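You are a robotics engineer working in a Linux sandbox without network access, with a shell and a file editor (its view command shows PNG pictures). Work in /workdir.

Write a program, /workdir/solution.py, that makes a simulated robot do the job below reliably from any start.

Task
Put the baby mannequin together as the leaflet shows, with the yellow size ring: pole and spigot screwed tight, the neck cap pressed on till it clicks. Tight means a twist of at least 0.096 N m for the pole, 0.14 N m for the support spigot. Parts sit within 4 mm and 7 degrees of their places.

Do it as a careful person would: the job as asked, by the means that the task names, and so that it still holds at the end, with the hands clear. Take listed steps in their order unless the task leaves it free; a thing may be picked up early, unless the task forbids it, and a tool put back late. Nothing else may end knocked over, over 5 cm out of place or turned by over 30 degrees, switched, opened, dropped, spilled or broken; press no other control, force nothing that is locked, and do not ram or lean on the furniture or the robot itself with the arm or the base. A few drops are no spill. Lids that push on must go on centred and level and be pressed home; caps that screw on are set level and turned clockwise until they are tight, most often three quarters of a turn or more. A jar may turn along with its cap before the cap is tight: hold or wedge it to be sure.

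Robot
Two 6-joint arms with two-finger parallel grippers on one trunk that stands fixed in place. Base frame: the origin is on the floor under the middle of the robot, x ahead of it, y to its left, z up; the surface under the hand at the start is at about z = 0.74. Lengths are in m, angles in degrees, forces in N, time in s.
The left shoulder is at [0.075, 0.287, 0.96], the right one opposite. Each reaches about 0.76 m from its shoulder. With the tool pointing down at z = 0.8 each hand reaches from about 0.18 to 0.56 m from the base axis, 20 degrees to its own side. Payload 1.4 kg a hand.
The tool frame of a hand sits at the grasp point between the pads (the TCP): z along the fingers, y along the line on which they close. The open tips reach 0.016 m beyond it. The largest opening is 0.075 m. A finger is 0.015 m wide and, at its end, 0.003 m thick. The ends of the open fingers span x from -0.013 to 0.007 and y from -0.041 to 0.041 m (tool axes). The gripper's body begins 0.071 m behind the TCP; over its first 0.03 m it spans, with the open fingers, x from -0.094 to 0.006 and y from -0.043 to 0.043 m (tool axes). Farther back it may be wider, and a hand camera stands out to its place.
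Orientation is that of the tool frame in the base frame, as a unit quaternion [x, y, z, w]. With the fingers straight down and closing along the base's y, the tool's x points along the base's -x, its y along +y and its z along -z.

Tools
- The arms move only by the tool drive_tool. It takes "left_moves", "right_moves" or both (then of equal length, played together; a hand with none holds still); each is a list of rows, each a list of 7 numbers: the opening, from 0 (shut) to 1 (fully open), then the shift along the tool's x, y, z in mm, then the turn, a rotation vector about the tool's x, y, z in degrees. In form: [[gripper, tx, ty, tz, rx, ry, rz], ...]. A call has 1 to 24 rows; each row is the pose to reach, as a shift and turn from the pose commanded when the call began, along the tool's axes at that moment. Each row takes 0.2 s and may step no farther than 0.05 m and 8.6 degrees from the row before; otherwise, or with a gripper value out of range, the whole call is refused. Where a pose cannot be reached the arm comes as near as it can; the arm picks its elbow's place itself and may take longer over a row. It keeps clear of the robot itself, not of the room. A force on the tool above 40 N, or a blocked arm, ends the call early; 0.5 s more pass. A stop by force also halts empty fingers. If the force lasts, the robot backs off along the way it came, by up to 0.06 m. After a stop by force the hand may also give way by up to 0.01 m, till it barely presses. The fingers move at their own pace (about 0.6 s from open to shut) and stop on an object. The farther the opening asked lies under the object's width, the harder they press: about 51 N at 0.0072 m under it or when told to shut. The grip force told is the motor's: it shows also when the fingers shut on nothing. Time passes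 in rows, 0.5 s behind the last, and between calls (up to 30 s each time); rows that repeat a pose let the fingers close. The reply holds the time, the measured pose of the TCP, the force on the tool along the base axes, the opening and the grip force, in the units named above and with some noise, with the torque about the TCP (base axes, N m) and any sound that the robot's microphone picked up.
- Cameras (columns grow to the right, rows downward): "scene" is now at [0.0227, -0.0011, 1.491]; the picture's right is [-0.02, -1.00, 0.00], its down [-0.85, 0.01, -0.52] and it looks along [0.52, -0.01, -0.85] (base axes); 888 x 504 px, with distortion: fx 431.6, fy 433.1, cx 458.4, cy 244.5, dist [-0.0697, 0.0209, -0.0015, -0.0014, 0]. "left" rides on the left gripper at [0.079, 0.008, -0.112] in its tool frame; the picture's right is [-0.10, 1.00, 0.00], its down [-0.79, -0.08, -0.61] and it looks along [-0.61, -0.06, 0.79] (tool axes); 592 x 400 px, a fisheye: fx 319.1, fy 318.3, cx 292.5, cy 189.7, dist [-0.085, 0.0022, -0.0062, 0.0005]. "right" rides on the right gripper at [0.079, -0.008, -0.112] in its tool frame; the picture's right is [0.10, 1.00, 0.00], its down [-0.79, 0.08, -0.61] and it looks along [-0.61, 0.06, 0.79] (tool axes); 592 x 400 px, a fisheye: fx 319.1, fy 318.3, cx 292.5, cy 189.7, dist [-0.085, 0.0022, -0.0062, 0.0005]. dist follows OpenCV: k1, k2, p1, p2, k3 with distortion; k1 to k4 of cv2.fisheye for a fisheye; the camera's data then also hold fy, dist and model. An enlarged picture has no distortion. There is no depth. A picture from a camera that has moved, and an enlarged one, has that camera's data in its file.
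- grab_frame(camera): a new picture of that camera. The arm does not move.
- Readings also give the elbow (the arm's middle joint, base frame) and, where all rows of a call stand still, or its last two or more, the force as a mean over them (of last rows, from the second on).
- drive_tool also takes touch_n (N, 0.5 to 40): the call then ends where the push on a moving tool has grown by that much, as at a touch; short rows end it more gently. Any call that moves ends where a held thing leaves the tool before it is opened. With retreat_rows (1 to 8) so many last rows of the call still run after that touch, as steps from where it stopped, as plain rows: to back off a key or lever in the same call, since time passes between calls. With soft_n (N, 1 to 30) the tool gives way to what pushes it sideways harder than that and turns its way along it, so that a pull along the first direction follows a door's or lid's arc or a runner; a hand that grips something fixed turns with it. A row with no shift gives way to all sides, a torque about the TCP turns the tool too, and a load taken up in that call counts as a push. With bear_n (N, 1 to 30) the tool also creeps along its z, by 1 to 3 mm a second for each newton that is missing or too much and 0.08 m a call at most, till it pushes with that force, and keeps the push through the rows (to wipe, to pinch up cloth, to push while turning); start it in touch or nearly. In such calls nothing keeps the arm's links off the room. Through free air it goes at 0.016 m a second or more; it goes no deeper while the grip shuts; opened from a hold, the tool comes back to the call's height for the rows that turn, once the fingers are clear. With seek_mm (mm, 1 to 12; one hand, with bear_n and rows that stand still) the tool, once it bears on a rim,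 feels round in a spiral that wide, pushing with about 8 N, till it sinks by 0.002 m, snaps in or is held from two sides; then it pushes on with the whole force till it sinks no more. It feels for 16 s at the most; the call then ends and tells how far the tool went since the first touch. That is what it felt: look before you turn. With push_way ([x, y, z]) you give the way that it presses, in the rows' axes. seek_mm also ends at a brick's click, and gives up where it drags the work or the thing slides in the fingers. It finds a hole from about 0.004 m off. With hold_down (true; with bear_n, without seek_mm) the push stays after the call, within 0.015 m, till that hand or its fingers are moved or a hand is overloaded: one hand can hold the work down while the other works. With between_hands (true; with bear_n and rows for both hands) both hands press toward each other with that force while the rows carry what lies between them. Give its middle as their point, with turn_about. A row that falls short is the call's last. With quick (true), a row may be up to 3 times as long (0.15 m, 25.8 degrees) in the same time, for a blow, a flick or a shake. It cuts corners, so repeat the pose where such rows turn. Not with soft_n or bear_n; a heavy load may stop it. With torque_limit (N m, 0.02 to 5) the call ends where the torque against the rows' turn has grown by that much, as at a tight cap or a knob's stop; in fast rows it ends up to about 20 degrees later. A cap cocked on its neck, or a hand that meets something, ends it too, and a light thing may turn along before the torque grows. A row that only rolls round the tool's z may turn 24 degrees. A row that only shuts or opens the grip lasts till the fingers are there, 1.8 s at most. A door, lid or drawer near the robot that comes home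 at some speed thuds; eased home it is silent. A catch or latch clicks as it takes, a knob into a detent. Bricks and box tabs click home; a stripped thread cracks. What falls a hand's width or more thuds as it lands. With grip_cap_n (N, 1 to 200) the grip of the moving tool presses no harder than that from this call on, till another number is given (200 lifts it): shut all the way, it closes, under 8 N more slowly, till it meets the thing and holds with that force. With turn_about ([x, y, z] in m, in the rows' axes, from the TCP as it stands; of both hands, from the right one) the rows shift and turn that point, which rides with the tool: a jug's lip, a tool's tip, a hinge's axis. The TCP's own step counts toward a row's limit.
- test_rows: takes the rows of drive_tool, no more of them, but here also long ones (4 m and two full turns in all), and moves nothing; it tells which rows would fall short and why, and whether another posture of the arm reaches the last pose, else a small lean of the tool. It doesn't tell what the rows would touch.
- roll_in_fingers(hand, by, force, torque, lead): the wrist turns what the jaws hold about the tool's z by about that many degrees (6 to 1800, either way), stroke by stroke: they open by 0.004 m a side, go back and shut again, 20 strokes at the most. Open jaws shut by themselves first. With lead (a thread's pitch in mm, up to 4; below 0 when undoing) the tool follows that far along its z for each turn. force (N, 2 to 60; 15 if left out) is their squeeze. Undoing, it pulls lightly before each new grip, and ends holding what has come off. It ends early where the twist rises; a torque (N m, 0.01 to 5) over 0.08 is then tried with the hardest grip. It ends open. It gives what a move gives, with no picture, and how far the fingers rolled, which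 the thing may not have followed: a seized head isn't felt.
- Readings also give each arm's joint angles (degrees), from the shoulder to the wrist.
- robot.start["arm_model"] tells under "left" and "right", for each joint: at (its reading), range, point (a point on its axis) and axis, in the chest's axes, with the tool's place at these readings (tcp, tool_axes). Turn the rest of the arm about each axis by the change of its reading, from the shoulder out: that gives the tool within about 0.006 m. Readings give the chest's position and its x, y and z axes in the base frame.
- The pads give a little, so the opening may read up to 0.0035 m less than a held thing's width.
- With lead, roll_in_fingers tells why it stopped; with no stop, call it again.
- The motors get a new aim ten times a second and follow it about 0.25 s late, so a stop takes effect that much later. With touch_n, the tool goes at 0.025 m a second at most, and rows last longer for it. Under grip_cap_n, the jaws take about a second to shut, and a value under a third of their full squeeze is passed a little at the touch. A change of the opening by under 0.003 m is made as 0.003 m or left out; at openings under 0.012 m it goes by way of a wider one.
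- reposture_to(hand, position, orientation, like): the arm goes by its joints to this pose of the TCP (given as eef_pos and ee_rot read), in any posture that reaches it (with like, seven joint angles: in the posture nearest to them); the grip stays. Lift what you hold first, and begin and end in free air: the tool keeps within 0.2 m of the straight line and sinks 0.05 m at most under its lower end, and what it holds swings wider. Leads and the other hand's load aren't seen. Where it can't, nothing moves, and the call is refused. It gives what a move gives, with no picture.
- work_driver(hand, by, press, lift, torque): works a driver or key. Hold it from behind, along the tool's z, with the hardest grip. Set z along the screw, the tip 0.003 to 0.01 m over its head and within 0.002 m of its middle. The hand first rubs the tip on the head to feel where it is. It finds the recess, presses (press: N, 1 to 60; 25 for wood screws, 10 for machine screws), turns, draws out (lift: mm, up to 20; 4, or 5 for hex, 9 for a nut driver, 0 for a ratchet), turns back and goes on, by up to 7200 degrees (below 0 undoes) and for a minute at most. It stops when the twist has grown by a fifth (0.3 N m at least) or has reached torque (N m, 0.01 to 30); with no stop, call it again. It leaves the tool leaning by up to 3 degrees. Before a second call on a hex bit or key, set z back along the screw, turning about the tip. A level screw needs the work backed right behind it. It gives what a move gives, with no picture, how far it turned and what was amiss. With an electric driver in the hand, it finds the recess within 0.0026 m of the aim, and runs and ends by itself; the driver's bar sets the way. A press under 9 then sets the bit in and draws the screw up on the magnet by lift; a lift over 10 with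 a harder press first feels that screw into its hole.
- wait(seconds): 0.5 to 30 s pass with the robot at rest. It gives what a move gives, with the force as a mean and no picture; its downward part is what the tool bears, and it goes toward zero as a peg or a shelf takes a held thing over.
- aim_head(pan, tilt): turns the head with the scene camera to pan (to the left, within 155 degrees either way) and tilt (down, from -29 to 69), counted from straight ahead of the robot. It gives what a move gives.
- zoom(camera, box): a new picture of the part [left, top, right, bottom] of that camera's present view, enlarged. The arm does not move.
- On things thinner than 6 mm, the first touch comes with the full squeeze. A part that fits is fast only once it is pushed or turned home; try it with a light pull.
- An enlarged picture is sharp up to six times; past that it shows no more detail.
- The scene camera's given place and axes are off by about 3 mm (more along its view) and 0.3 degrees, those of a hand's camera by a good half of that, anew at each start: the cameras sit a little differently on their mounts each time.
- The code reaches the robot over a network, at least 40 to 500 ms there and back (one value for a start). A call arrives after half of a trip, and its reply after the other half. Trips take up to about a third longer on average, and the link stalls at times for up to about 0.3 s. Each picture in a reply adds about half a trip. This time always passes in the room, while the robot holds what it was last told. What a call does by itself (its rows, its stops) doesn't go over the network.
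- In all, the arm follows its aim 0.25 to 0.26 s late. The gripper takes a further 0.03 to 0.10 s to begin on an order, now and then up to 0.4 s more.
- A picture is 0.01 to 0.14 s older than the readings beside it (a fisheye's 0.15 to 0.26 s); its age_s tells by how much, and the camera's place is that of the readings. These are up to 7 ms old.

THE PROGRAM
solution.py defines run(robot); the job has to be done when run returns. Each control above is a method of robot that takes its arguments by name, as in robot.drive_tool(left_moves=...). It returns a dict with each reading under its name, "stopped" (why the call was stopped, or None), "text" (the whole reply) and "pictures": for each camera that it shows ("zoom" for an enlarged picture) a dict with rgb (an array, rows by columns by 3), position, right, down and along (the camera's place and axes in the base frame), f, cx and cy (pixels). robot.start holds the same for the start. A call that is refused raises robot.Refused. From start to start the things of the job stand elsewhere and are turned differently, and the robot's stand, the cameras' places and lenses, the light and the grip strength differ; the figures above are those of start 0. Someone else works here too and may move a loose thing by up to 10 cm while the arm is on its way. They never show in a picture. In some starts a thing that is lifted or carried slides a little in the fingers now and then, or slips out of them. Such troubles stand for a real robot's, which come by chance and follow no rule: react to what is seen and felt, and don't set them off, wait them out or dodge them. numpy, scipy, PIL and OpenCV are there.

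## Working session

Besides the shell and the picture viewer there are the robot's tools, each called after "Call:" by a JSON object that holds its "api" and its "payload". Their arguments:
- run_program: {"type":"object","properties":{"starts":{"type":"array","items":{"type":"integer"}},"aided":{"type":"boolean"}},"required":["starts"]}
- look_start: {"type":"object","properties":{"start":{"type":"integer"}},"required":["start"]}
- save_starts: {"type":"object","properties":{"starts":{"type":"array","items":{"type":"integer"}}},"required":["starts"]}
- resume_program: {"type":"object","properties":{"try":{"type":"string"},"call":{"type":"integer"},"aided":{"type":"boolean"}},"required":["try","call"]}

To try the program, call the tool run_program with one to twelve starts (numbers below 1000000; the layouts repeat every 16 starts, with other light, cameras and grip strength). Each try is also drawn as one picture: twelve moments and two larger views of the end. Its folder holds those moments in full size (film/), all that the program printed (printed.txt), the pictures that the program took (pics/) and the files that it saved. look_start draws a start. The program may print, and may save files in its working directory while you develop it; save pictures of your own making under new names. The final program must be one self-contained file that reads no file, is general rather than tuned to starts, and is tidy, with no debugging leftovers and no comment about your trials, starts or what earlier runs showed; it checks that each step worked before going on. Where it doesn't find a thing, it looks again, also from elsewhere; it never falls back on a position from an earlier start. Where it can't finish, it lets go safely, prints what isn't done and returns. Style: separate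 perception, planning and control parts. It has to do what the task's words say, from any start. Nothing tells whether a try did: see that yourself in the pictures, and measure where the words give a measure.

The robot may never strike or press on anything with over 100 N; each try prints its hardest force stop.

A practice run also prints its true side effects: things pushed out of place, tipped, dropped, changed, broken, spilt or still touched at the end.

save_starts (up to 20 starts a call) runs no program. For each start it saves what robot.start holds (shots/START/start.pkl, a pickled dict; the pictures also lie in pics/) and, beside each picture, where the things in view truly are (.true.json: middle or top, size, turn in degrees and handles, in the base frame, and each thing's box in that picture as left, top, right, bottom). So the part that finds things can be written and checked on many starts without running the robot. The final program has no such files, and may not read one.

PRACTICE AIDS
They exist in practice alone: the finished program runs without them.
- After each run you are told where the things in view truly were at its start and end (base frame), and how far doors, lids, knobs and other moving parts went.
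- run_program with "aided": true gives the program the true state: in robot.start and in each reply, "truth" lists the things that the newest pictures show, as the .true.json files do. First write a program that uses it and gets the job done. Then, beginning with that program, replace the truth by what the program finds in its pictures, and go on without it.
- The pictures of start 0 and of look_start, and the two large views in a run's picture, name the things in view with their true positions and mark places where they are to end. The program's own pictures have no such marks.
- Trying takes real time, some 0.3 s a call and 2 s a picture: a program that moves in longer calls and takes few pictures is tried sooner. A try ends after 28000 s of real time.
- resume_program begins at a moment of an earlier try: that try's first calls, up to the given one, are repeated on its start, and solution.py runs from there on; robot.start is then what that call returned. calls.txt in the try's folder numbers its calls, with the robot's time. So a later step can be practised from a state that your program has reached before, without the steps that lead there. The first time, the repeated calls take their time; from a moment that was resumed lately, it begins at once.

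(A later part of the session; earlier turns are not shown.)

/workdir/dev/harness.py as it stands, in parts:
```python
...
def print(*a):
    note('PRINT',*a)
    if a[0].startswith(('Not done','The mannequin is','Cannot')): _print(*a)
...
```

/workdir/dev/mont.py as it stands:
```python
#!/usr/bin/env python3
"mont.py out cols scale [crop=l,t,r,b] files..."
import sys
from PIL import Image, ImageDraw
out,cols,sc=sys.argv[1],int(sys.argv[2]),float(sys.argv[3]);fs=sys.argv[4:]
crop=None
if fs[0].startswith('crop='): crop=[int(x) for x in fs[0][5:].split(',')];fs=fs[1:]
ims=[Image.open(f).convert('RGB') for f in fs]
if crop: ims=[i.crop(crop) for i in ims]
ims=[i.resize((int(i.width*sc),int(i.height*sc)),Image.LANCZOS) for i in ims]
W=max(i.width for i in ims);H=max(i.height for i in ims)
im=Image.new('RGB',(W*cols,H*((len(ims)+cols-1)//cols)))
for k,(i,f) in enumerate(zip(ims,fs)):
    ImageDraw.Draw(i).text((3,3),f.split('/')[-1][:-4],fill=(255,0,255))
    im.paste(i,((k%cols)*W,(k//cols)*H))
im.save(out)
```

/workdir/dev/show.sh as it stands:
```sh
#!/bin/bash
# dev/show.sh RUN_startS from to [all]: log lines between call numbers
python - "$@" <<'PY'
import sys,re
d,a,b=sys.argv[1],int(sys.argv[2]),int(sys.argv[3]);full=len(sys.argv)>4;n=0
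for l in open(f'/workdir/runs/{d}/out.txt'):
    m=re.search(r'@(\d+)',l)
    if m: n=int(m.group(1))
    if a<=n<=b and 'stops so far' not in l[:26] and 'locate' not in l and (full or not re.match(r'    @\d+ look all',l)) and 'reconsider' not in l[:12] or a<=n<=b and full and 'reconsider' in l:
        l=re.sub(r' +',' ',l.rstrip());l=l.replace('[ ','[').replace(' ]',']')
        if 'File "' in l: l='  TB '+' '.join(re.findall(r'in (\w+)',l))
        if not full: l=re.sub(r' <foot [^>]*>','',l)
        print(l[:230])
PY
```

```bash
cd /workdir; cat dev/showlog.py; python - <<'E'
import pickle,numpy as np
np.set_printoptions(precision=3,suppress=True,linewidth=200)
L=pickle.load(open('runs/035_start87/log.pkl','rb'))
for n,k,a,r in L:
    if 875<=n<=886 or 903<=n<=930 and k=='drive_tool':
        mv=a.get('right_moves') or a.get('left_moves')
        print(n,k,'R' if 'right_moves' in a else '',len(mv) if mv else '',np.array(mv[-1]) if mv else '',r.get('right_eef_pos'),r.get('right_width'),r.get('right_finger_force'),r.get('right_force'), r.get('stopped'))
E
ls runs/035_start87/*.jpg | grep -E '/08[78]'
```

```text
import pickle,sys,numpy as np
np.set_printoptions(precision=1,suppress=True,linewidth=200)
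L=pickle.load(open(sys.argv[1]+'/log.pkl','rb'));h=sys.argv[2];a,b=int(sys.argv[3]),int(sys.argv[4]);names=sys.argv[5:]
for n,k,ar,r in L:
    if a<=n<=b:
        t=[(t['centre'],t['tilt']) for t in r.get('truth') or [] if any(x in t['name'] for x in names)]
        if h+'_eef_pos' in r: print(n,k[:5],len(ar.get(h+'_moves',[])),np.array(r[h+'_eef_pos'])*1e3,np.delete(r[h+'_joint angles'],2),np.array(r[h+'_force']),round(r[h+'_width']*1e3,1),r['stopped'] or '',t)
        else: print(n,k)
875 zoom    None None None None None
876 drive_tool R 7 [ 0.     3.857 -2.016 34.285  0.204  0.062  0.334] [0.4238, -0.1919, 0.7721] 0.0526 51.9 [-0.3, 1.1, -1.4] None
877 drive_tool R 9 [ 0.    14.681  1.233 25.28  -0.437  2.264 -0.036] [0.4221, -0.1917, 0.7637] 0.0526 51.6 [-0.3, 0.7, 6.9] None
878 drive_tool R 2 [  0.    -10.199   1.052 -18.106  -0.096  -1.871  -0.118] [0.4224, -0.1911, 0.765] 0.0526 52.1 [-2.1, 0.2, 0.2] None
879 drive_tool R 2 [ 0.    -0.096  0.491 -0.634  0.06   0.049 -0.11 ] [0.4225, -0.1912, 0.7651] 0.0526 52.0 [-0.7, -1.1, -0.6] None
880 drive_tool R 1 [1. 0. 0. 0. 0. 0. 0.] [0.4225, -0.1911, 0.7652] 0.0747 0.0 [-1.5, -0.9, -1.0] None
881 drive_tool R 8 [  1.     -1.072   1.339 -45.1     0.013  -0.045  -0.002] [0.4211, -0.1916, 0.8104] 0.0747 0.0 [-0.2, -0.6, -1.4] None
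882 grab_frame    None None None None None
883 zoom    None None None None None
884 drive_tool R 2 [ 1.    -2.227  0.606 -0.239 -0.021 -0.434 -0.003] [0.4211, -0.1911, 0.8104] 0.0747 0.0 [0.0, -0.3, -0.4] None
885 drive_tool R 20 [   1.     306.871 -237.804 -235.116    8.454    1.851   78.988] [0.181, -0.5265, 0.9997] 0.0747 0.0 [0.9, -1.5, 0.4] None
886 grab_frame    None None None None None
904 drive_tool R 24 [  1.    176.378 506.561 114.264 -45.305 -29.443 -81.032] [0.5483, -0.1388, 0.892] 0.0747 0.0 [-0.8, -0.2, 0.8] None
905 drive_tool R 2 [  1.    -16.029  -4.672 -11.715   1.527  -1.45    0.896] [0.5495, -0.141, 0.8932] 0.0747 0.0 [-0.8, -0.1, -0.5] None
907 drive_tool R 24 [   1.     230.621 -147.927 -476.145   47.406   30.58    79.818] [0.1793, -0.5237, 1.0] 0.0747 0.1 [0.2, -0.1, -2.1] None
908 drive_tool R 2 [ 1.    -1.955  4.5    9.879 -1.051  1.108 -1.464] [0.1802, -0.5235, 0.9995] 0.0747 0.2 [-0.3, 0.3, -0.8] None
909 drive_tool  20 [   1.     -88.077 -357.446  101.753   40.964   -9.754   87.142] [0.1803, -0.5236, 0.9995] 0.0747 0.1 [-0.5, 0.2, -0.2] None
911 drive_tool  20 [   1.     256.237 -153.546 -238.003  -40.964    9.754  -87.142] [0.1803, -0.5237, 0.9996] 0.0747 0.2 [1.1, 0.6, 0.6] None
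912 drive_tool R 23 [   1.     164.181  490.336   97.985   -9.971  -13.445 -146.692] [0.5372, -0.1509, 0.8884] 0.0747 0.0 [1.3, 1.1, 0.9] None
914 drive_tool R 23 [   1.     375.57   304.727 -207.544    9.971   13.445  146.692] [0.1791, -0.5262, 0.9988] 0.0747 0.1 [0.0, 1.1, -0.2] None
915 drive_tool  24 [   1.    -257.663 -289.511  111.717  -16.334  -45.617   87.018] [0.1796, -0.5264, 0.999] 0.0747 0.0 [-1.3, 0.3, -0.6] None
917 drive_tool  24 [   1.     204.67  -113.002 -336.481   17.276   46.161  -89.012] [0.1795, -0.5265, 0.9994] 0.0747 0.2 [0.1, 1.0, -0.8] None
918 drive_tool  3 [  1.    -10.364   1.121   2.396  -0.977  -1.067   1.715] [0.1795, -0.5265, 0.9994] 0.0747 0.0 [0.6, 1.0, -1.7] None
919 drive_tool R 24 [   1.      50.644  326.577   95.16   -46.362  -29.007 -107.868] [0.4466, -0.3372, 0.9109] 0.0747 0.0 [-0.5, -0.6, 2.2] None
920 drive_tool R 1 [  1.     -4.895  -3.734 -10.837   1.518   0.496   0.565] [0.4468, -0.3382, 0.9113] 0.0747 0.1 [1.2, -1.6, -0.1] None
922 drive_tool R 24 [   1.     153.77    92.147 -293.629   47.067   29.634  107.594] [0.1799, -0.5259, 0.9965] 0.0747 0.1 [1.1, 0.1, -2.5] None
923 drive_tool R 1 [ 1.    -1.692  4.232  9.443 -0.961  1.028 -1.423] [0.181, -0.526, 0.9961] 0.0747 0.2 [-0.4, 0.4, -1.2] None
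924 drive_tool  24 [   1.     -10.5   -391.529  -89.724   13.161  -49.242   91.382] [0.1812, -0.5262, 0.9964] 0.0747 0.2 [-0.5, -0.5, 0.1] None
925 drive_tool  24 [   1.    -162.387 -495.812  100.226   13.571  -32.085  100.137] [0.1812, -0.5263, 0.9966] 0.0747 0.1 [1.0, 0.3, 0.4] None
926 drive_tool  2 [  1.     -1.923   0.847 -12.289   0.591   0.376  -0.691] [0.1813, -0.5263, 0.9966] 0.0747 0.2 [0.9, 0.1, 0.0] None
928 drive_tool  24 [   1.      80.423 -189.429 -252.86     8.814    8.788  -61.193] [0.1813, -0.5267, 0.9968] 0.0747 0.0 [-0.5, -0.2, -1.0] None
929 drive_tool  24 [   1.     352.026 -102.809 -201.38   -15.707   40.76  -144.193] [0.1813, -0.5268, 0.997] 0.0747 0.0 [-0.1, 0.8, -0.1] None
930 drive_tool  1 [ 1.    -0.548  1.233 -0.36  -0.988 -1.525  1.712] [0.1813, -0.5268, 0.997] 0.0747 0.1 [-0.7, -0.2, -0.4] None
runs/035_start87/0871_neck.jpg
runs/035_start87/0875_neck.jpg
runs/035_start87/0883_neck.jpg
runs/035_start87/0883_neck_wide.jpg
```

View /workdir/runs/035_start87/0883_neck.jpg

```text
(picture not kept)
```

```bash
cd /workdir; ls runs/035_start87/pics | grep -E '^(88[2-6]|906|913|921)'; python dev/mont.py /tmp/m.png 3 0.8 runs/035_start87/pics/873_right.png runs/035_start87/pics/882_right.png runs/035_start87/pics/906_right.png runs/035_start87/pics/913_right.png runs/035_start87/pics/921_right.png 2>&1 | tail -1
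```

```text
884_right.json
884_right.png
885_zoom.json
885_zoom.png
886_zoom.json
886_zoom.png
FileNotFoundError: [Errno 2] No such file or directory: 'runs/035_start87/pics/873_right.png'
```

```bash
cd /workdir; grep -n '=====' runs/035_start88/out.txt | head -12; dev/show.sh 035_start88 840 935 all | cut -c1-230
```

```text
24:===== cover1 @69 sim 240 real 414 cpu 75
63:===== pole1 @167 sim 409 real 662 cpu 104
121:===== yellow1 @349 sim 792 real 1158 cpu 136
151:===== spigot1 @413 sim 894 real 1323 cpu 151
206:===== hip1 @596 sim 1281 real 1913 cpu 184
232:===== waist1 @652 sim 1365 real 2047 cpu 197
254:===== chest1 @711 sim 1455 real 2199 cpu 211
282:===== arm1 @789 sim 1571 real 2378 cpu 224
332:===== arm2 @880 sim 1758 real 2658 cpu 268
340:===== trouble @906 sim 1826 real 2745 cpu 290
341:===== arm2 @909 sim 1838 real 2756 cpu 291
351:===== trouble @927 sim 1838 real 2789 cpu 302
 @841 look all 0.83 r1.4 arm [0.78, 0.8] n31 d1.1/0.7 <arm [564 -236 845] y174 t14 err [4.2 -3.7 0.1] t15>
plan arm @841 cpu259 0.21 ['r w50 t60'] True [431 -9 1031]
 @845 look all 0.63 r1.4 arm [0.72, 0.51, 0.53] n66 d0.7/0.9 <arm [425 -46 1048] y-92 t1 err [3.1 -3.3 0.9] t0> foot [0.56, 0.7, 0.72] n67 d0.6/0.1 <foot [429 68 756] y-167 t0 err [2.5 -2.2 1.5] t0>
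 @845 look* all 0.62 r1.4 arm [0.72, 0.47, 0.52] n65 d0.7/1.0 <arm [425 -46 1048] y-92 t1 err [3.2 -3.3 0.8] t0> foot [0.55, 0.72, 0.71] n66 d0.6/0.0 <foot [429 68 756] y-167 t0 err [2.7 -2. 1.4] t0>
 @845 look* all 0.63 r1.1 arm [0.74, 0.49, 0.51] n65 d0.3/0.1 <arm [425 -46 1048] y-92 t1 err [3.4 -3.2 0.9] t0> foot [0.61, 0.64, 0.72] n67 d3.9/0.0 <foot [429 68 756] y-167 t0 err [-0.8 -2.6 1.5] t0>
 @850 look all 0.65 r0.5 arm [0.74, 0.56, 0.49] n67 d0.4/0.5 <arm [418 -44 1036] y-91 t7 err [3.2 -2.8 1.9] t7> foot [0.61, 0.84, 0.72] n86 d0.1/0.2 <foot [429 68 756] y-167 t0 err [2.6 -2.2 1.5] t0>
 @850 look* all 0.65 r0.6 arm [0.74, 0.59, 0.49] n67 d0.7/1.1 <arm [418 -44 1036] y-91 t7 err [3.2 -2.8 1.9] t8> foot [0.63, 0.84, 0.72] n87 d0.5/0.2 <foot [429 68 756] y-167 t0 err [3. -2.3 1.5] t0>
 @850 look* all 0.65 r0.6 arm [0.74, 0.59, 0.49] n67 d0.7/1.4 <arm [418 -44 1036] y-91 t7 err [3.1 -2.8 2.] t8> foot [0.63, 0.84, 0.71] n86 d0.5/0.2 <foot [429 68 756] y-167 t0 err [3. -2.4 1.5] t0>
 @850 hover [5.72 -0.25 7.8] of 31 [-0.3 0.7 -1.]
 @859 look all 0.65 r0.8 arm [0.77, 0.54, 0.48] n67 d0.2/0.3 <arm [420 -46 1037] y-92 t7 err [2.9 -2.8 1.8] t7> foot [0.59, 0.82, 0.73] n83 d0.3/0.0 <foot [429 68 756] y-167 t0 err [2.4 -2.1 1.5] t0>
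 @859 look* all 0.65 r0.7 arm [0.78, 0.54, 0.47] n66 d0.6/1.2 <arm [420 -46 1037] y-92 t7 err [2.9 -2.8 1.8] t8> foot [0.6, 0.83, 0.73] n84 d0.2/0.1 <foot [429 68 756] y-167 t0 err [2.4 -2.1 1.5] t0>
 @859 look* all 0.65 r0.7 arm [0.77, 0.54, 0.48] n67 d1.4/2.2 <arm [420 -46 1037] y-92 t7 err [2.9 -2.8 1.8] t8> foot [0.6, 0.82, 0.74] n84 d0.3/0.1 <foot [429 68 756] y-167 t0 err [2.4 -2.1 1.5] t0>
 @859 hover [3.66 1.74 8.4] of 31 [0.2 0. 0.2]
 @865 look all 0.66 r0.3 arm [0.77, 0.56, 0.49] n68 d0.1/0.2 <arm [420 -45 1037] y-91 t7 err [2.3 -2.9 2.] t8> foot [0.63, 0.85, 0.72] n84 d0.0/0.1 <foot [429 68 756] y-167 t0 err [2.3 -2.1 1.5] t0>
 @865 look* all 0.66 r0.3 arm [0.77, 0.57, 0.47] n68 d0.3/0.7 <arm [420 -45 1037] y-91 t7 err [2.3 -2.9 2.] t8> foot [0.63, 0.85, 0.72] n85 d0.2/0.1 <foot [429 68 756] y-167 t0 err [2.5 -2.2 1.5] t0>
 @865 hover [4.42 0.96 8.68] of 31 [0.2 1. -0.4]
 @867 lowered [1.31 0.21 -5.07] of 31 [-1.7 0.1 0.]
 @868 drawn [-5.37 2.96 -12.79] of 31 [2.5 0.7 0.2]
 @870 slid 0 [-0.41 1.49 -29.2] of 31 [1.5 -0.8 1.]
 @871 slid 0 [-1.12 1.86 -32.3] of 31 [0. -0.3 2.6]
 @875 look all 0.62 r0.5 arm [0.71, 0.55, 0.48] n61 d0.2/0.3 <arm [429 -46 998] y-92 t2 err [3. -3.6 0.6] t0> foot [0.49, 0.75, 0.75] n66 d0.8/0.3 <foot [429 68 756] y-167 t0 err [2.1 -2.9 1.4] t0>
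 @875 look* all 0.62 r0.5 arm [0.7, 0.58, 0.47] n61 d0.1/0.2 <arm [429 -46 998] y-92 t2 err [3.1 -3.6 0.5] t1> foot [0.49, 0.75, 0.75] n66 d0.9/0.3 <foot [429 68 756] y-167 t0 err [2.1 -3. 1.4] t0>
 @875 look* all 0.64 r0.3 arm [0.69, 0.61, 0.52] n63 d1.2/3.2 <arm [429 -46 998] y-92 t2 err [3. -3.1 0.7] t0> foot [0.5, 0.75, 0.77] n67 d0.9/0.3 <foot [429 68 756] y-167 t0 err [2.1 -3. 1.4] t0>
 @875 look all 0.63 r0.4 arm [0.7, 0.59, 0.47] n61 d1.2/0.4 <arm [429 -46 998] y-92 t2 err [3.1 -3.6 0.6] t0> foot [0.6, 0.64, 0.65] n130 d0.8/0.2 <foot [429 68 756] y-167 t0 err [2.2 -2.9 1.4] t0>
 align 0.61 [0.59]
 @875 seen True [0.69 0.28 -30.03] of 31 [0.8 0.3 -0.8]
 @880 look all 0.68 r0.9 arm [0.65, 0.66] n69 d2.3/3.4 <arm [429 -44 997] y-90 t3 err [4.3 -2.3 1.1] t2> foot [0.6, 0.68] n398 d1.0/0.1 <foot [429 68 756] y-167 t0 err [3.1 -2.5 1.4] t0>
 @880 look all 0.68 r1.0 arm [0.64, 0.67] n69 d1.8/2.0 <arm [429 -44 997] y-90 t3 err [4.4 -2.3 1.1] t2> foot [0.59, 0.68] n398 d1.0/0.1 <foot [429 68 756] y-167 t0 err [3.1 -2.5 1.4] t0>
 align 0.66 [0.66]
 seat True 1.73 1.6 <arm [429 -44 997] y-90 t3 err [4.4 -2.3 1.1] t2> <chest [429 68 1046] y90 t0 err [4. -2. 0.] t0>
===== arm2 @880 sim 1758 real 2658 cpu 268
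plan arm @887 cpu279 inf [] False False
 @890 look all 0.71 r1.2 arm [0.64, 0.73] n55 d0.6/0.3 <arm [697 -265 812] y-32 t2 err [4.9 -4.6 -0.4] t3>
 @893 look all 0.71 r1.2 arm [0.69, 0.73] n56 d0.4/0.2 <arm [697 -265 812] y-32 t2 err [4.8 -4.6 -0.3] t3>
 @906 look DENIED all 0.54 r3.1 arm [0.44, 0.06] n4 d5.2/9.3 <arm [757 -162 761] y-146 t77 err [-16.8 -49.9 54.7] t7>
 @906 look* DENIED all 0.56 r3.1 arm [0.44, 0.09] n5 d13.1/12.3 <arm [757 -162 761] y-146 t77 err [-13.9 -53.1 47.6] t16>
PRINT The arm: the arm is not where it was.
  TB fetch confirm
===== trouble @906 sim 1826 real 2745 cpu 290
===== arm2 @909 sim 1838 real 2756 cpu 291
 @914 look DENIED all 0.07 arm [0.07] n5 d2.7/2.7 <arm [757 -162 761] y-146 t77 err [-19.8 -48.6 52.2] t3>
 @914 look* DENIED all 0.12 arm [0.12] n7 d6.7/5.8 <arm [757 -162 761] y-146 t77 err [-15.4 -48.9 56.8] t6>
 @927 look DENIED all 0.06 arm [0.06] n4 d4.4/7.1 <arm [757 -162 761] y-146 t77 err [-19.3 -47.3 52.5] t7>
 @927 look* DENIED all 0.09 arm [0.09] n6 d5.2/15.9 <arm [757 -162 761] y-146 t77 err [-13.7 -47.7 57.6] t12>
stray <arm [757 -162 761] y-146 t77 err [-20.2 -47. 51.1] t3>
 seek 1 ['<arm [757 -162 761] y-146 t77 err [3.4 -3. 0.9] t78>']
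plan arm @927 cpu299 inf [] False False
PRINT The arm: found no way to handle the arm.
  TB do fetch
===== trouble @927 sim 1838 real 2789 cpu 302
===== arm2 @927 sim 1838 real 2789 cpu 302
plan arm @932 cpu305 inf [] False False
PRINT The arm: found no way to handle the arm.
  TB do fetch
===== trouble @932 sim 1838 real 2810 cpu 309
===== arm2 @932 sim 1838 real 2810 cpu 309
```

View /workdir/runs/035_start88/film.png

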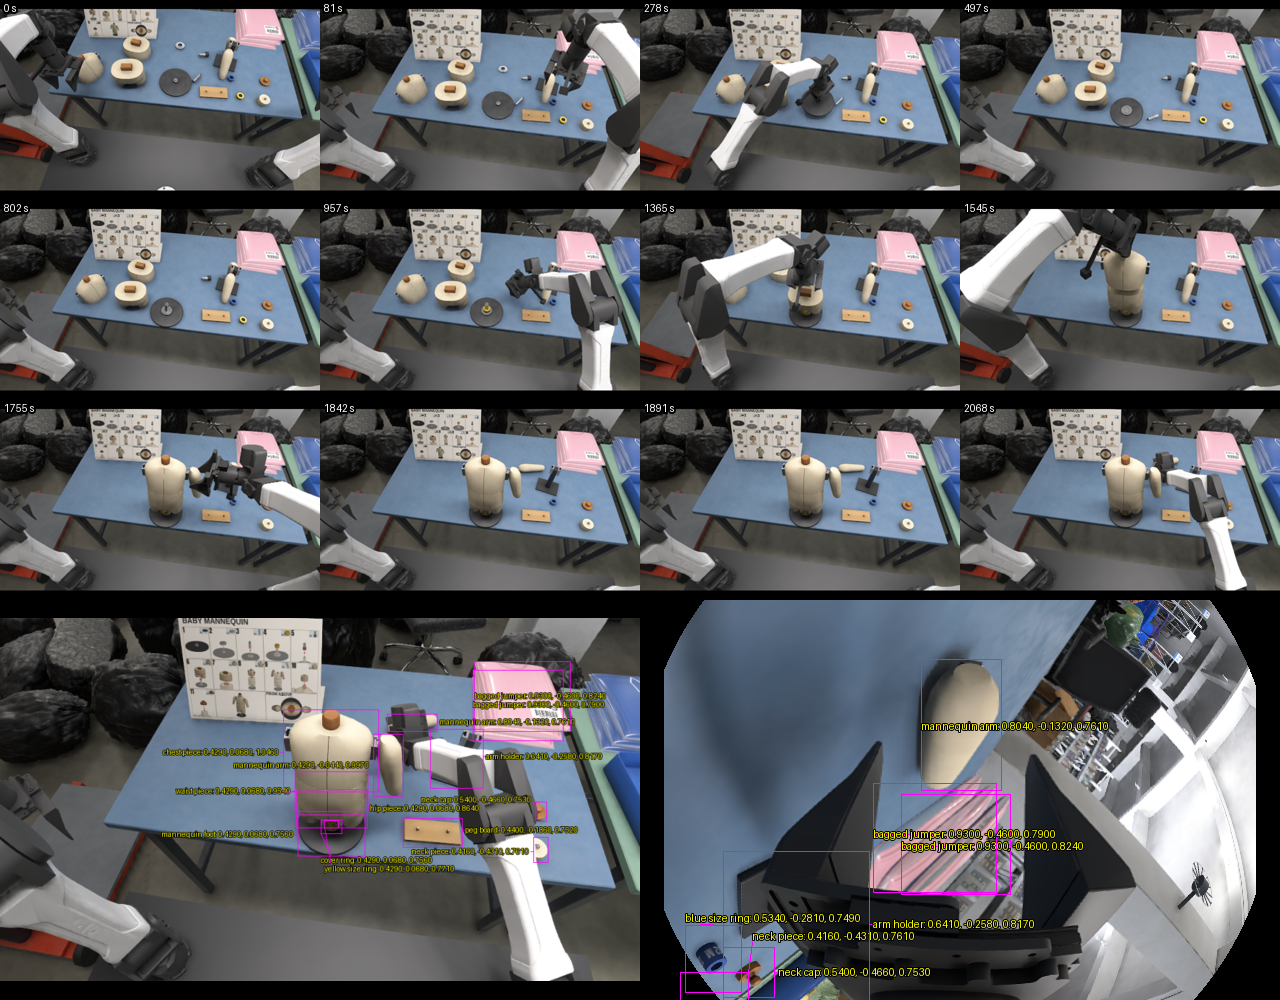

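```bash
cd /workdir; cat src/52_grasps.py; cat dev/lib.py; python dev/mont.py /tmp/m.png 1 1 runs/035_start88/0890_arm.jpg runs/035_start88/0893_arm.jpg
```

```text
# ======================================================================================
# Planning: how the parts can lie and be held
# ======================================================================================

def spins(count):
    return poses(rotations(UP, np.arange(count) * 2 * np.pi / count), np.zeros(3))


CORNER = np.array([FINGER[-1, 2], 0, FINGER[-1, 0]]) * MM


class Grasps:
    """Tool poses in a part's frame, each with its width and cost, and the part's symmetry."""
    SPARE = 10 * MM
    BACKS = np.array([0, 0.015, 0.045])

    def __init__(self, name, symmetry, rows):
        tree = cKDTree(cloud(SHAPES[name]))

        def fits(T, width, _):
            tool = tool_balls(width + self.SPARE)
            centres = apply(T, tool[:, :3] - self.BACKS[:, None, None] * UP)
            return (tree.query(centres, distance_upper_bound=0.04)[0] - tool[:, 3]).min() > MM

        self.T, self.width, self.cost = (np.array(column) for column in zip(*[r for r in rows if fits(*r)]))
        self.opening = np.minimum(self.width + self.SPARE, OPEN)
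        self.spins = spins(symmetry)

    def including(self, T, width):
        """The same with one more grasp at the end."""
        more = copy.copy(self)
        more.T, more.width, more.cost = np.r_[self.T, [T]], np.r_[self.width, width], np.r_[self.cost, 0]
        more.opening = np.minimum(more.width + self.SPARE, OPEN)
        return more


def grasp(azimuth, tilt, point, beyond, width, cost, sideways=False, at=np.eye(4)):
    """The fingers lean so about a point of the part, and end so far below it or beside it (mm)."""
    R = leaning(azimuth * DEG, tilt * DEG)
    way = (np.sign(tilt) * heading(azimuth * DEG) if sideways else -UP) @ R
    depth = ((FINGER[-3:, 1:3] * way[0] + FINGER[-3:, :1] * way[2]).max() + way[0] - beyond) / way[2]
    T = at @ pose(R, np.array(point) * MM) @ shift((MM, 0, -np.clip(depth, 3, 14) * MM))
    return T, width * MM, cost


def round_grasps(width, height, beyond, tilts, azimuths=(0,)):
    return [grasp(azimuth, tilt, (0, 0, height), beyond, width, (tilt / 60) ** 2)
            for azimuth in azimuths for tilt in tilts]


def far_grasps(width, height, shorts, tilts=(41, 44, 47, 50, 53)):
    """For a part at arm's length: the fingers' lower corners at this height, and so far short of its middle."""
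    return [(pose(leaning(0, tilt * DEG), np.array([-short, 0, height]) * MM) @ shift(-CORNER), width * MM,
             (tilt / 60) ** 2 + 1 + max(short + 2, 0) / 4) for tilt in tilts for short in shorts]


def side_grasps(width, height, sizes, cost=0.0):
    return [grasp(0, tilt, (0, 0, height), beyond, width, ((size - 45) / 60) ** 2 + cost + shallow, True)
            for size in sizes for tilt in (size, -size) for beyond, shallow in ((width / 2 - 2, 0), (4, 1))]


def rod_grasps(width, length, butt):
    """From the top or the side near the top end; else by the butt, or between the two ends."""
    across = [pose(rot(EX * way * np.pi / 2), UP * length / 2 * MM) for way in (1, -1)]
    return (round_grasps(width, 38, 12, (0, 15, 30))
            + side_grasps(width, 36, (45, 52, 60, 70, 80, 90, 100, 110, 120, 135))
            + side_grasps(butt, 12, (45, 60, 90, 120, 135), 1.0)
            + [(T @ shift((MM, 0, -depth * MM)), length * MM, 2.0 + depth / 20) for T in across for depth in (10, 12.5)])


def tenon_grasps(z):
    return [grasp(azimuth, tilt, (0, 0, z + 13), 9.5, width, (tilt / 70) ** 2)
            for azimuth, width in ((0, 28), (90, 50)) for tilt in range(-60, 61, 5)]


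def limb_grasps():
    rows = []
    for z, cost in ((10, 1), (-10, 0), (-40, 0), (-70, 0), (-92, 1)):
        x, a, b = (np.interp(z, LIMB[:, 3], column) for column in LIMB[:, :3].T)
        at = pose(rot(EY * -15 * DEG), (x * MM, 0, z * MM))
        rows += [grasp(roll, tilt, (0, 0, 0), beyond, 2 * np.hypot(a * np.sin(roll * DEG), b * np.cos(roll * DEG)),
                       ((size - 90) / 70) ** 2 + cost + shallow, True, at)
                 for roll in range(0, 360, 15) for size in range(36, 145, 18) for tilt in (size, -size)
                 for beyond, shallow in ((9, 0), (4, 1.5))]
    return rows


GRASPS = {name: Grasps(name, symmetry, rows) for name, symmetry, rows in (
    ("foot", 24, round_grasps(23.6, 19, 7, range(-30, 46, 15))),
    ("cover", 24, round_grasps(54, 7, 5.5, (-45, -30, -15, 0, 15, 30, 38)) + far_grasps(54, 2, (-2, 4, 9))),
    ("yellow", 24, round_grasps(34, 11, 7.5, (-45, -30, -15, 0, 15, 30, 38, 45)) + far_grasps(34, 6, (-2, 3, 7))),
    ("pole", 24, rod_grasps(18, 66, 18)),
    ("spigot", 24, rod_grasps(20, 54, 26.8)),
    ("hip", 2, tenon_grasps(110.3)),
    ("waist", 2, tenon_grasps(70.3)),
    ("chest", 2, round_grasps(29.8, 127, 9, range(-60, 66, 5), range(0, 180, 15))),
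    ("arm", 1, limb_grasps()),
    ("neck", 24, round_grasps(54, 22, 11, range(-60, 66, 5)) + far_grasps(54, 22, (-2, 4, 9), range(44, 60, 3))),
    ("cap", 24, round_grasps(22.5, 21.5, 8.5, range(-60, 66, 5)) + far_grasps(22.5, 16, (0, 4), range(44, 60, 3))))}
import glob,os,pickle,json,time,sys
import numpy as np
from PIL import Image
np.set_printoptions(precision=3,suppress=True,linewidth=170)
for _f in sorted(glob.glob('/workdir/src/*.py')): exec(compile(open(_f).read(),_f,'exec'))
def loadpic(path):
    p=json.load(open(path[:-4]+'.json'));p={k:(np.array(v) if isinstance(v,list) else v) for k,v in p.items()}
    p['rgb']=np.array(Image.open(path).convert('RGB'));return p
def mkview(p,*a):
    v=View(p,*a);v.rgb=p['rgb'];return v
def draw(view,bodies,fit=None,scale=1,crop=None,scenery=()):
    img=cv2.resize(view.rgb,None,fx=scale,fy=scale,interpolation=cv2.INTER_CUBIC);allp=[]
    for b in bodies:
        es=[e for e in fit.edges if e.view is view and e.body is b] if fit else [Edges(view,b,list(bodies)+list(scenery),.002,300)]
        for e in es:
            if not e.count: continue
            P=view.project(apply(b.world(),e.local));allp.append(P);fo=e.found if fit else np.ones(len(P))
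            for p,f in zip(P,fo): cv2.circle(img,tuple(int(x) for x in ((p+.5)*scale-.5)*16),14,(0,255,0) if f>.4 else (255,0,0),-1,cv2.LINE_AA,4)
    if crop and allp:
        P=np.concatenate(allp);c=(P.min(0)+P.max(0))/2*scale
        img=cv2.getRectSubPix(img,crop,(float(int(c[0])),float(int(c[1]))))
    return img
def grid(imgs,cols,path='/tmp/a.png'):
    W=max(i.shape[1] for i in imgs);H=max(i.shape[0] for i in imgs)
    im=Image.new('RGB',(W*cols,H*((len(imgs)+cols-1)//cols)))
    for k,i in enumerate(imgs): im.paste(Image.fromarray(i),((k%cols)*W,(k//cols)*H))
    im.save(path)
NAMES={'mannequin foot':'foot','cover ring':'cover','yellow size ring':'yellow','hip piece':'hip','waist piece':'waist','chest piece':'chest','neck piece':'neck','mannequin arm':'arm','pole':'pole','support spigot':'spigot','neck cap':'cap','peg board':'board','arm holder':'holder','blue size ring':'blue'}
class Fake:
    def __init__(s,start): s.start=start
def note(*a): print(*a)
def layout_truth(s):
    out=[]
    for f in glob.glob(f'/workdir/shots/{s}/pics/*.true.json'):
        d=json.load(open(f))
        for t in (d if isinstance(d,list) else d['things']):
            if t['name'] in NAMES and not any(o['name']==t['name'] and o['centre']==t['centre'] for o in out): out.append(t)
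    return out
def fake_cell(s,rng):
    c=Cell(Fake(pickle.load(open(f'/workdir/shots/{s}/start.pkl','rb'))))
    for t in layout_truth(s):
        n=NAMES[t['name']]
        if n=='arm': rest=RESTS[n][0 if t['tilt']>101 else 6 if t['tilt']<80 else rng.choice([3,9])];yaw=rng.uniform(0,6.3)
        elif n in('pole','spigot'): rest=RESTS[n][0];yaw=rng.uniform(0,6.3)
        else: rest=RESTS[n][0];yaw=t['yaw']*DEG
        c.things.append(Body(n,SHAPES[n],pose(rot(UP*yaw),(*t['centre'][:2],0))@rest))
    return c
SURVEYS={int(d.split('start')[1]):d for d in glob.glob('/workdir/runs/02[89]_start*')}
def load_survey(n):
    s=pickle.load(open(SURVEYS[n]+'/survey.pkl','rb'));s['start']=pickle.load(open(SURVEYS[n]+'/start.pkl','rb'));return s
VOL=np.array(list(itertools.product((.24,.85),(-.58,.7),(.74,.88))))
def scene_view(s):
    v=View(s['frame']['pictures']['scene']);v.sharpen(VOL,[t['pictures']['zoom'] for t in s['tiles']]);v.rgb=rgb_of(v);return v
def err(b,tr):
    ts=[t for t in tr if NAMES[t['name']]==b.name]
    if not ts: return '-'
    t=min(ts,key=lambda t:norm(t['centre']-b.middle()));e=(b.middle()-t['centre'])/MM;w=SYMMETRY.get(b.name,0)
    return f"e{norm(e[:2]):.0f},{e[2]:.0f} t{np.degrees(angle(b.world()[:3,2],UP))-t['tilt']:.0f}"+(f" y{np.degrees(wrap(yaw_of(b.world())-t['yaw']*DEG,2*np.pi/w)):.0f}" if w else '')
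def offline_cell(s):
    c=Cell(Fake(s['start']))
    for h in c.hands: h.read(s['parked'])
    v=scene_view(s);v.screens=[Body(b.name,b.shape,b.world()) for h in c.hands for b in h.bodies()];return c,v
def rgb_of(v):
    w,b,g=cv2.split(v.tones)[:3];m=b-g/3;return (np.exp(cv2.merge([m+w/2,m+g,m-w/2]))-10).clip(0,255).astype(np.uint8)
class Replay:
    def __init__(s,d): s.d=d;s.start=d['start'];s.pic={'scene':d['frame']}
    def grab_frame(s,camera): return s.pic[camera]
def offline_survey(n,hands=True):
    s=load_survey(n);r=Replay(s);c=Cell(r)
    for h in c.hands: h.read(s['parked'])
    def overview():
        v=c.view();v.sharpen(c.WORKPLACE,[t['pictures']['zoom'] for t in s['tiles']]);v.rgb=rgb_of(v);return v
    c.overview=overview;views=[c.survey()];c.first=list(c.things)
    if hands:
        for h in c.hands:
            mounted=False
            for name,reading,f in s['hands']:
                if name!=h.name: continue
                for x in c.hands: x.read(reading)
                r.pic[name]=f;mounted=mounted or c.find_mount(h);v=c.locate(h)
                if v: v.rgb=f['pictures'][name]['rgb'];views.append(v)
            for x in c.hands: x.read(s['parked'])
    return c,views
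def brief(bodies,tr,every=False):
    msg=''
    for b in bodies:
        e=err(b,tr);nums=[abs(float(x)) for x in __import__('re').findall(r'-?\d+',e)]
        if every or b.name in LYING or b.marks[0]<.6 or b.marks[1]<.4 or (nums and (nums[0]>12 or max(nums[1:])>3)): msg+=f' | {b.name} {" ".join(str(int(100*m)) for m in b.marks)} {e}'
    return msg+f' ({len(bodies)})'
def known_cell(L):
    things,table,hands,head=pickle.load(open(f'/workdir/dev/known/{L}.pkl','rb'));s=load_survey(32+L);c=Cell(Fake(s['start']))
    c.things=[Body(n,SHAPES[n],T) for n,T in things];c.head=Frame(head);c.table=t=Table.__new__(Table);vars(t).update(table)
    t.points=np.dstack([np.moveaxis(np.indices(t.SIZE),0,-1)*t.CELL+t.CORNER,np.full(t.SIZE,TABLE_Z)])
    for b in c.things: b.surface()
    for h,(e,m) in zip(c.hands,hands): h.errors,h.mount=e,m;h.read(s['parked'])
    return c
_h=open('/workdir/dev/harness.py').read()
exec(_h[_h.index('def truth('):_h.index('def finish(')])
def report(*a): pass
class Quiet:
    n=0;truth=None;time=0;Refused=Exception
    def __init__(s,start): s.start=start
Fake.truth=Replay.truth=None
def state(path):
    path=glob.glob('/workdir/runs/'+path+'*.pkl')[0]
    job=Assembly(Quiet(pickle.load(open(os.path.dirname(path)+'/start.pkl','rb'))));restore(job,pickle.load(open(path,'rb')));return job
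def corpus(pat='*'):
    return [s for f in sorted(glob.glob(f'/workdir/dev/corpus/{pat}.pkl')) for s in pickle.load(open(f,'rb'))]
_starts={}
def snap_cell(s):
    if s['run'] not in _starts: _starts[s['run']]=pickle.load(open(f"/workdir/runs/{s['run']}/start.pkl",'rb'))
    c=Cell(Quiet(_starts[s['run']]));c.head=Frame(s['head']);c.things=[Body(n,SHAPES[n],T) for n,T,*_ in s['things']]
    fr={h.name:h.tool for h in c.hands};fr.update(dict(enumerate(c.things)));fr['head']=c.head
    for b,(_,_,sp,par) in zip(c.things,s['things']): b.spread=sp.copy();b.parent=fr.get(par)
    for h,(v,load) in zip(c.hands,s['hands']):
        vars(h).update({k:(float(x) if k=='width' else x.copy()) for k,x in v.items()});h.load=fr.get(load);h._place()
    views=[]
    for f,T,par in s['views']:
        v=mkview(loadpic(f),T,fr[par]);hand=next((h for h in c.hands if h.name==par),None)
        v.screens=[b for h in c.hands for b in h.bodies() if not(h is hand and (b is h.camera or b.name=='link'))];views.append(v)
    return c,views,[c.things[i] for i in s['sought']],[h for h in c.hands if h.name in s['with_hands']]
```

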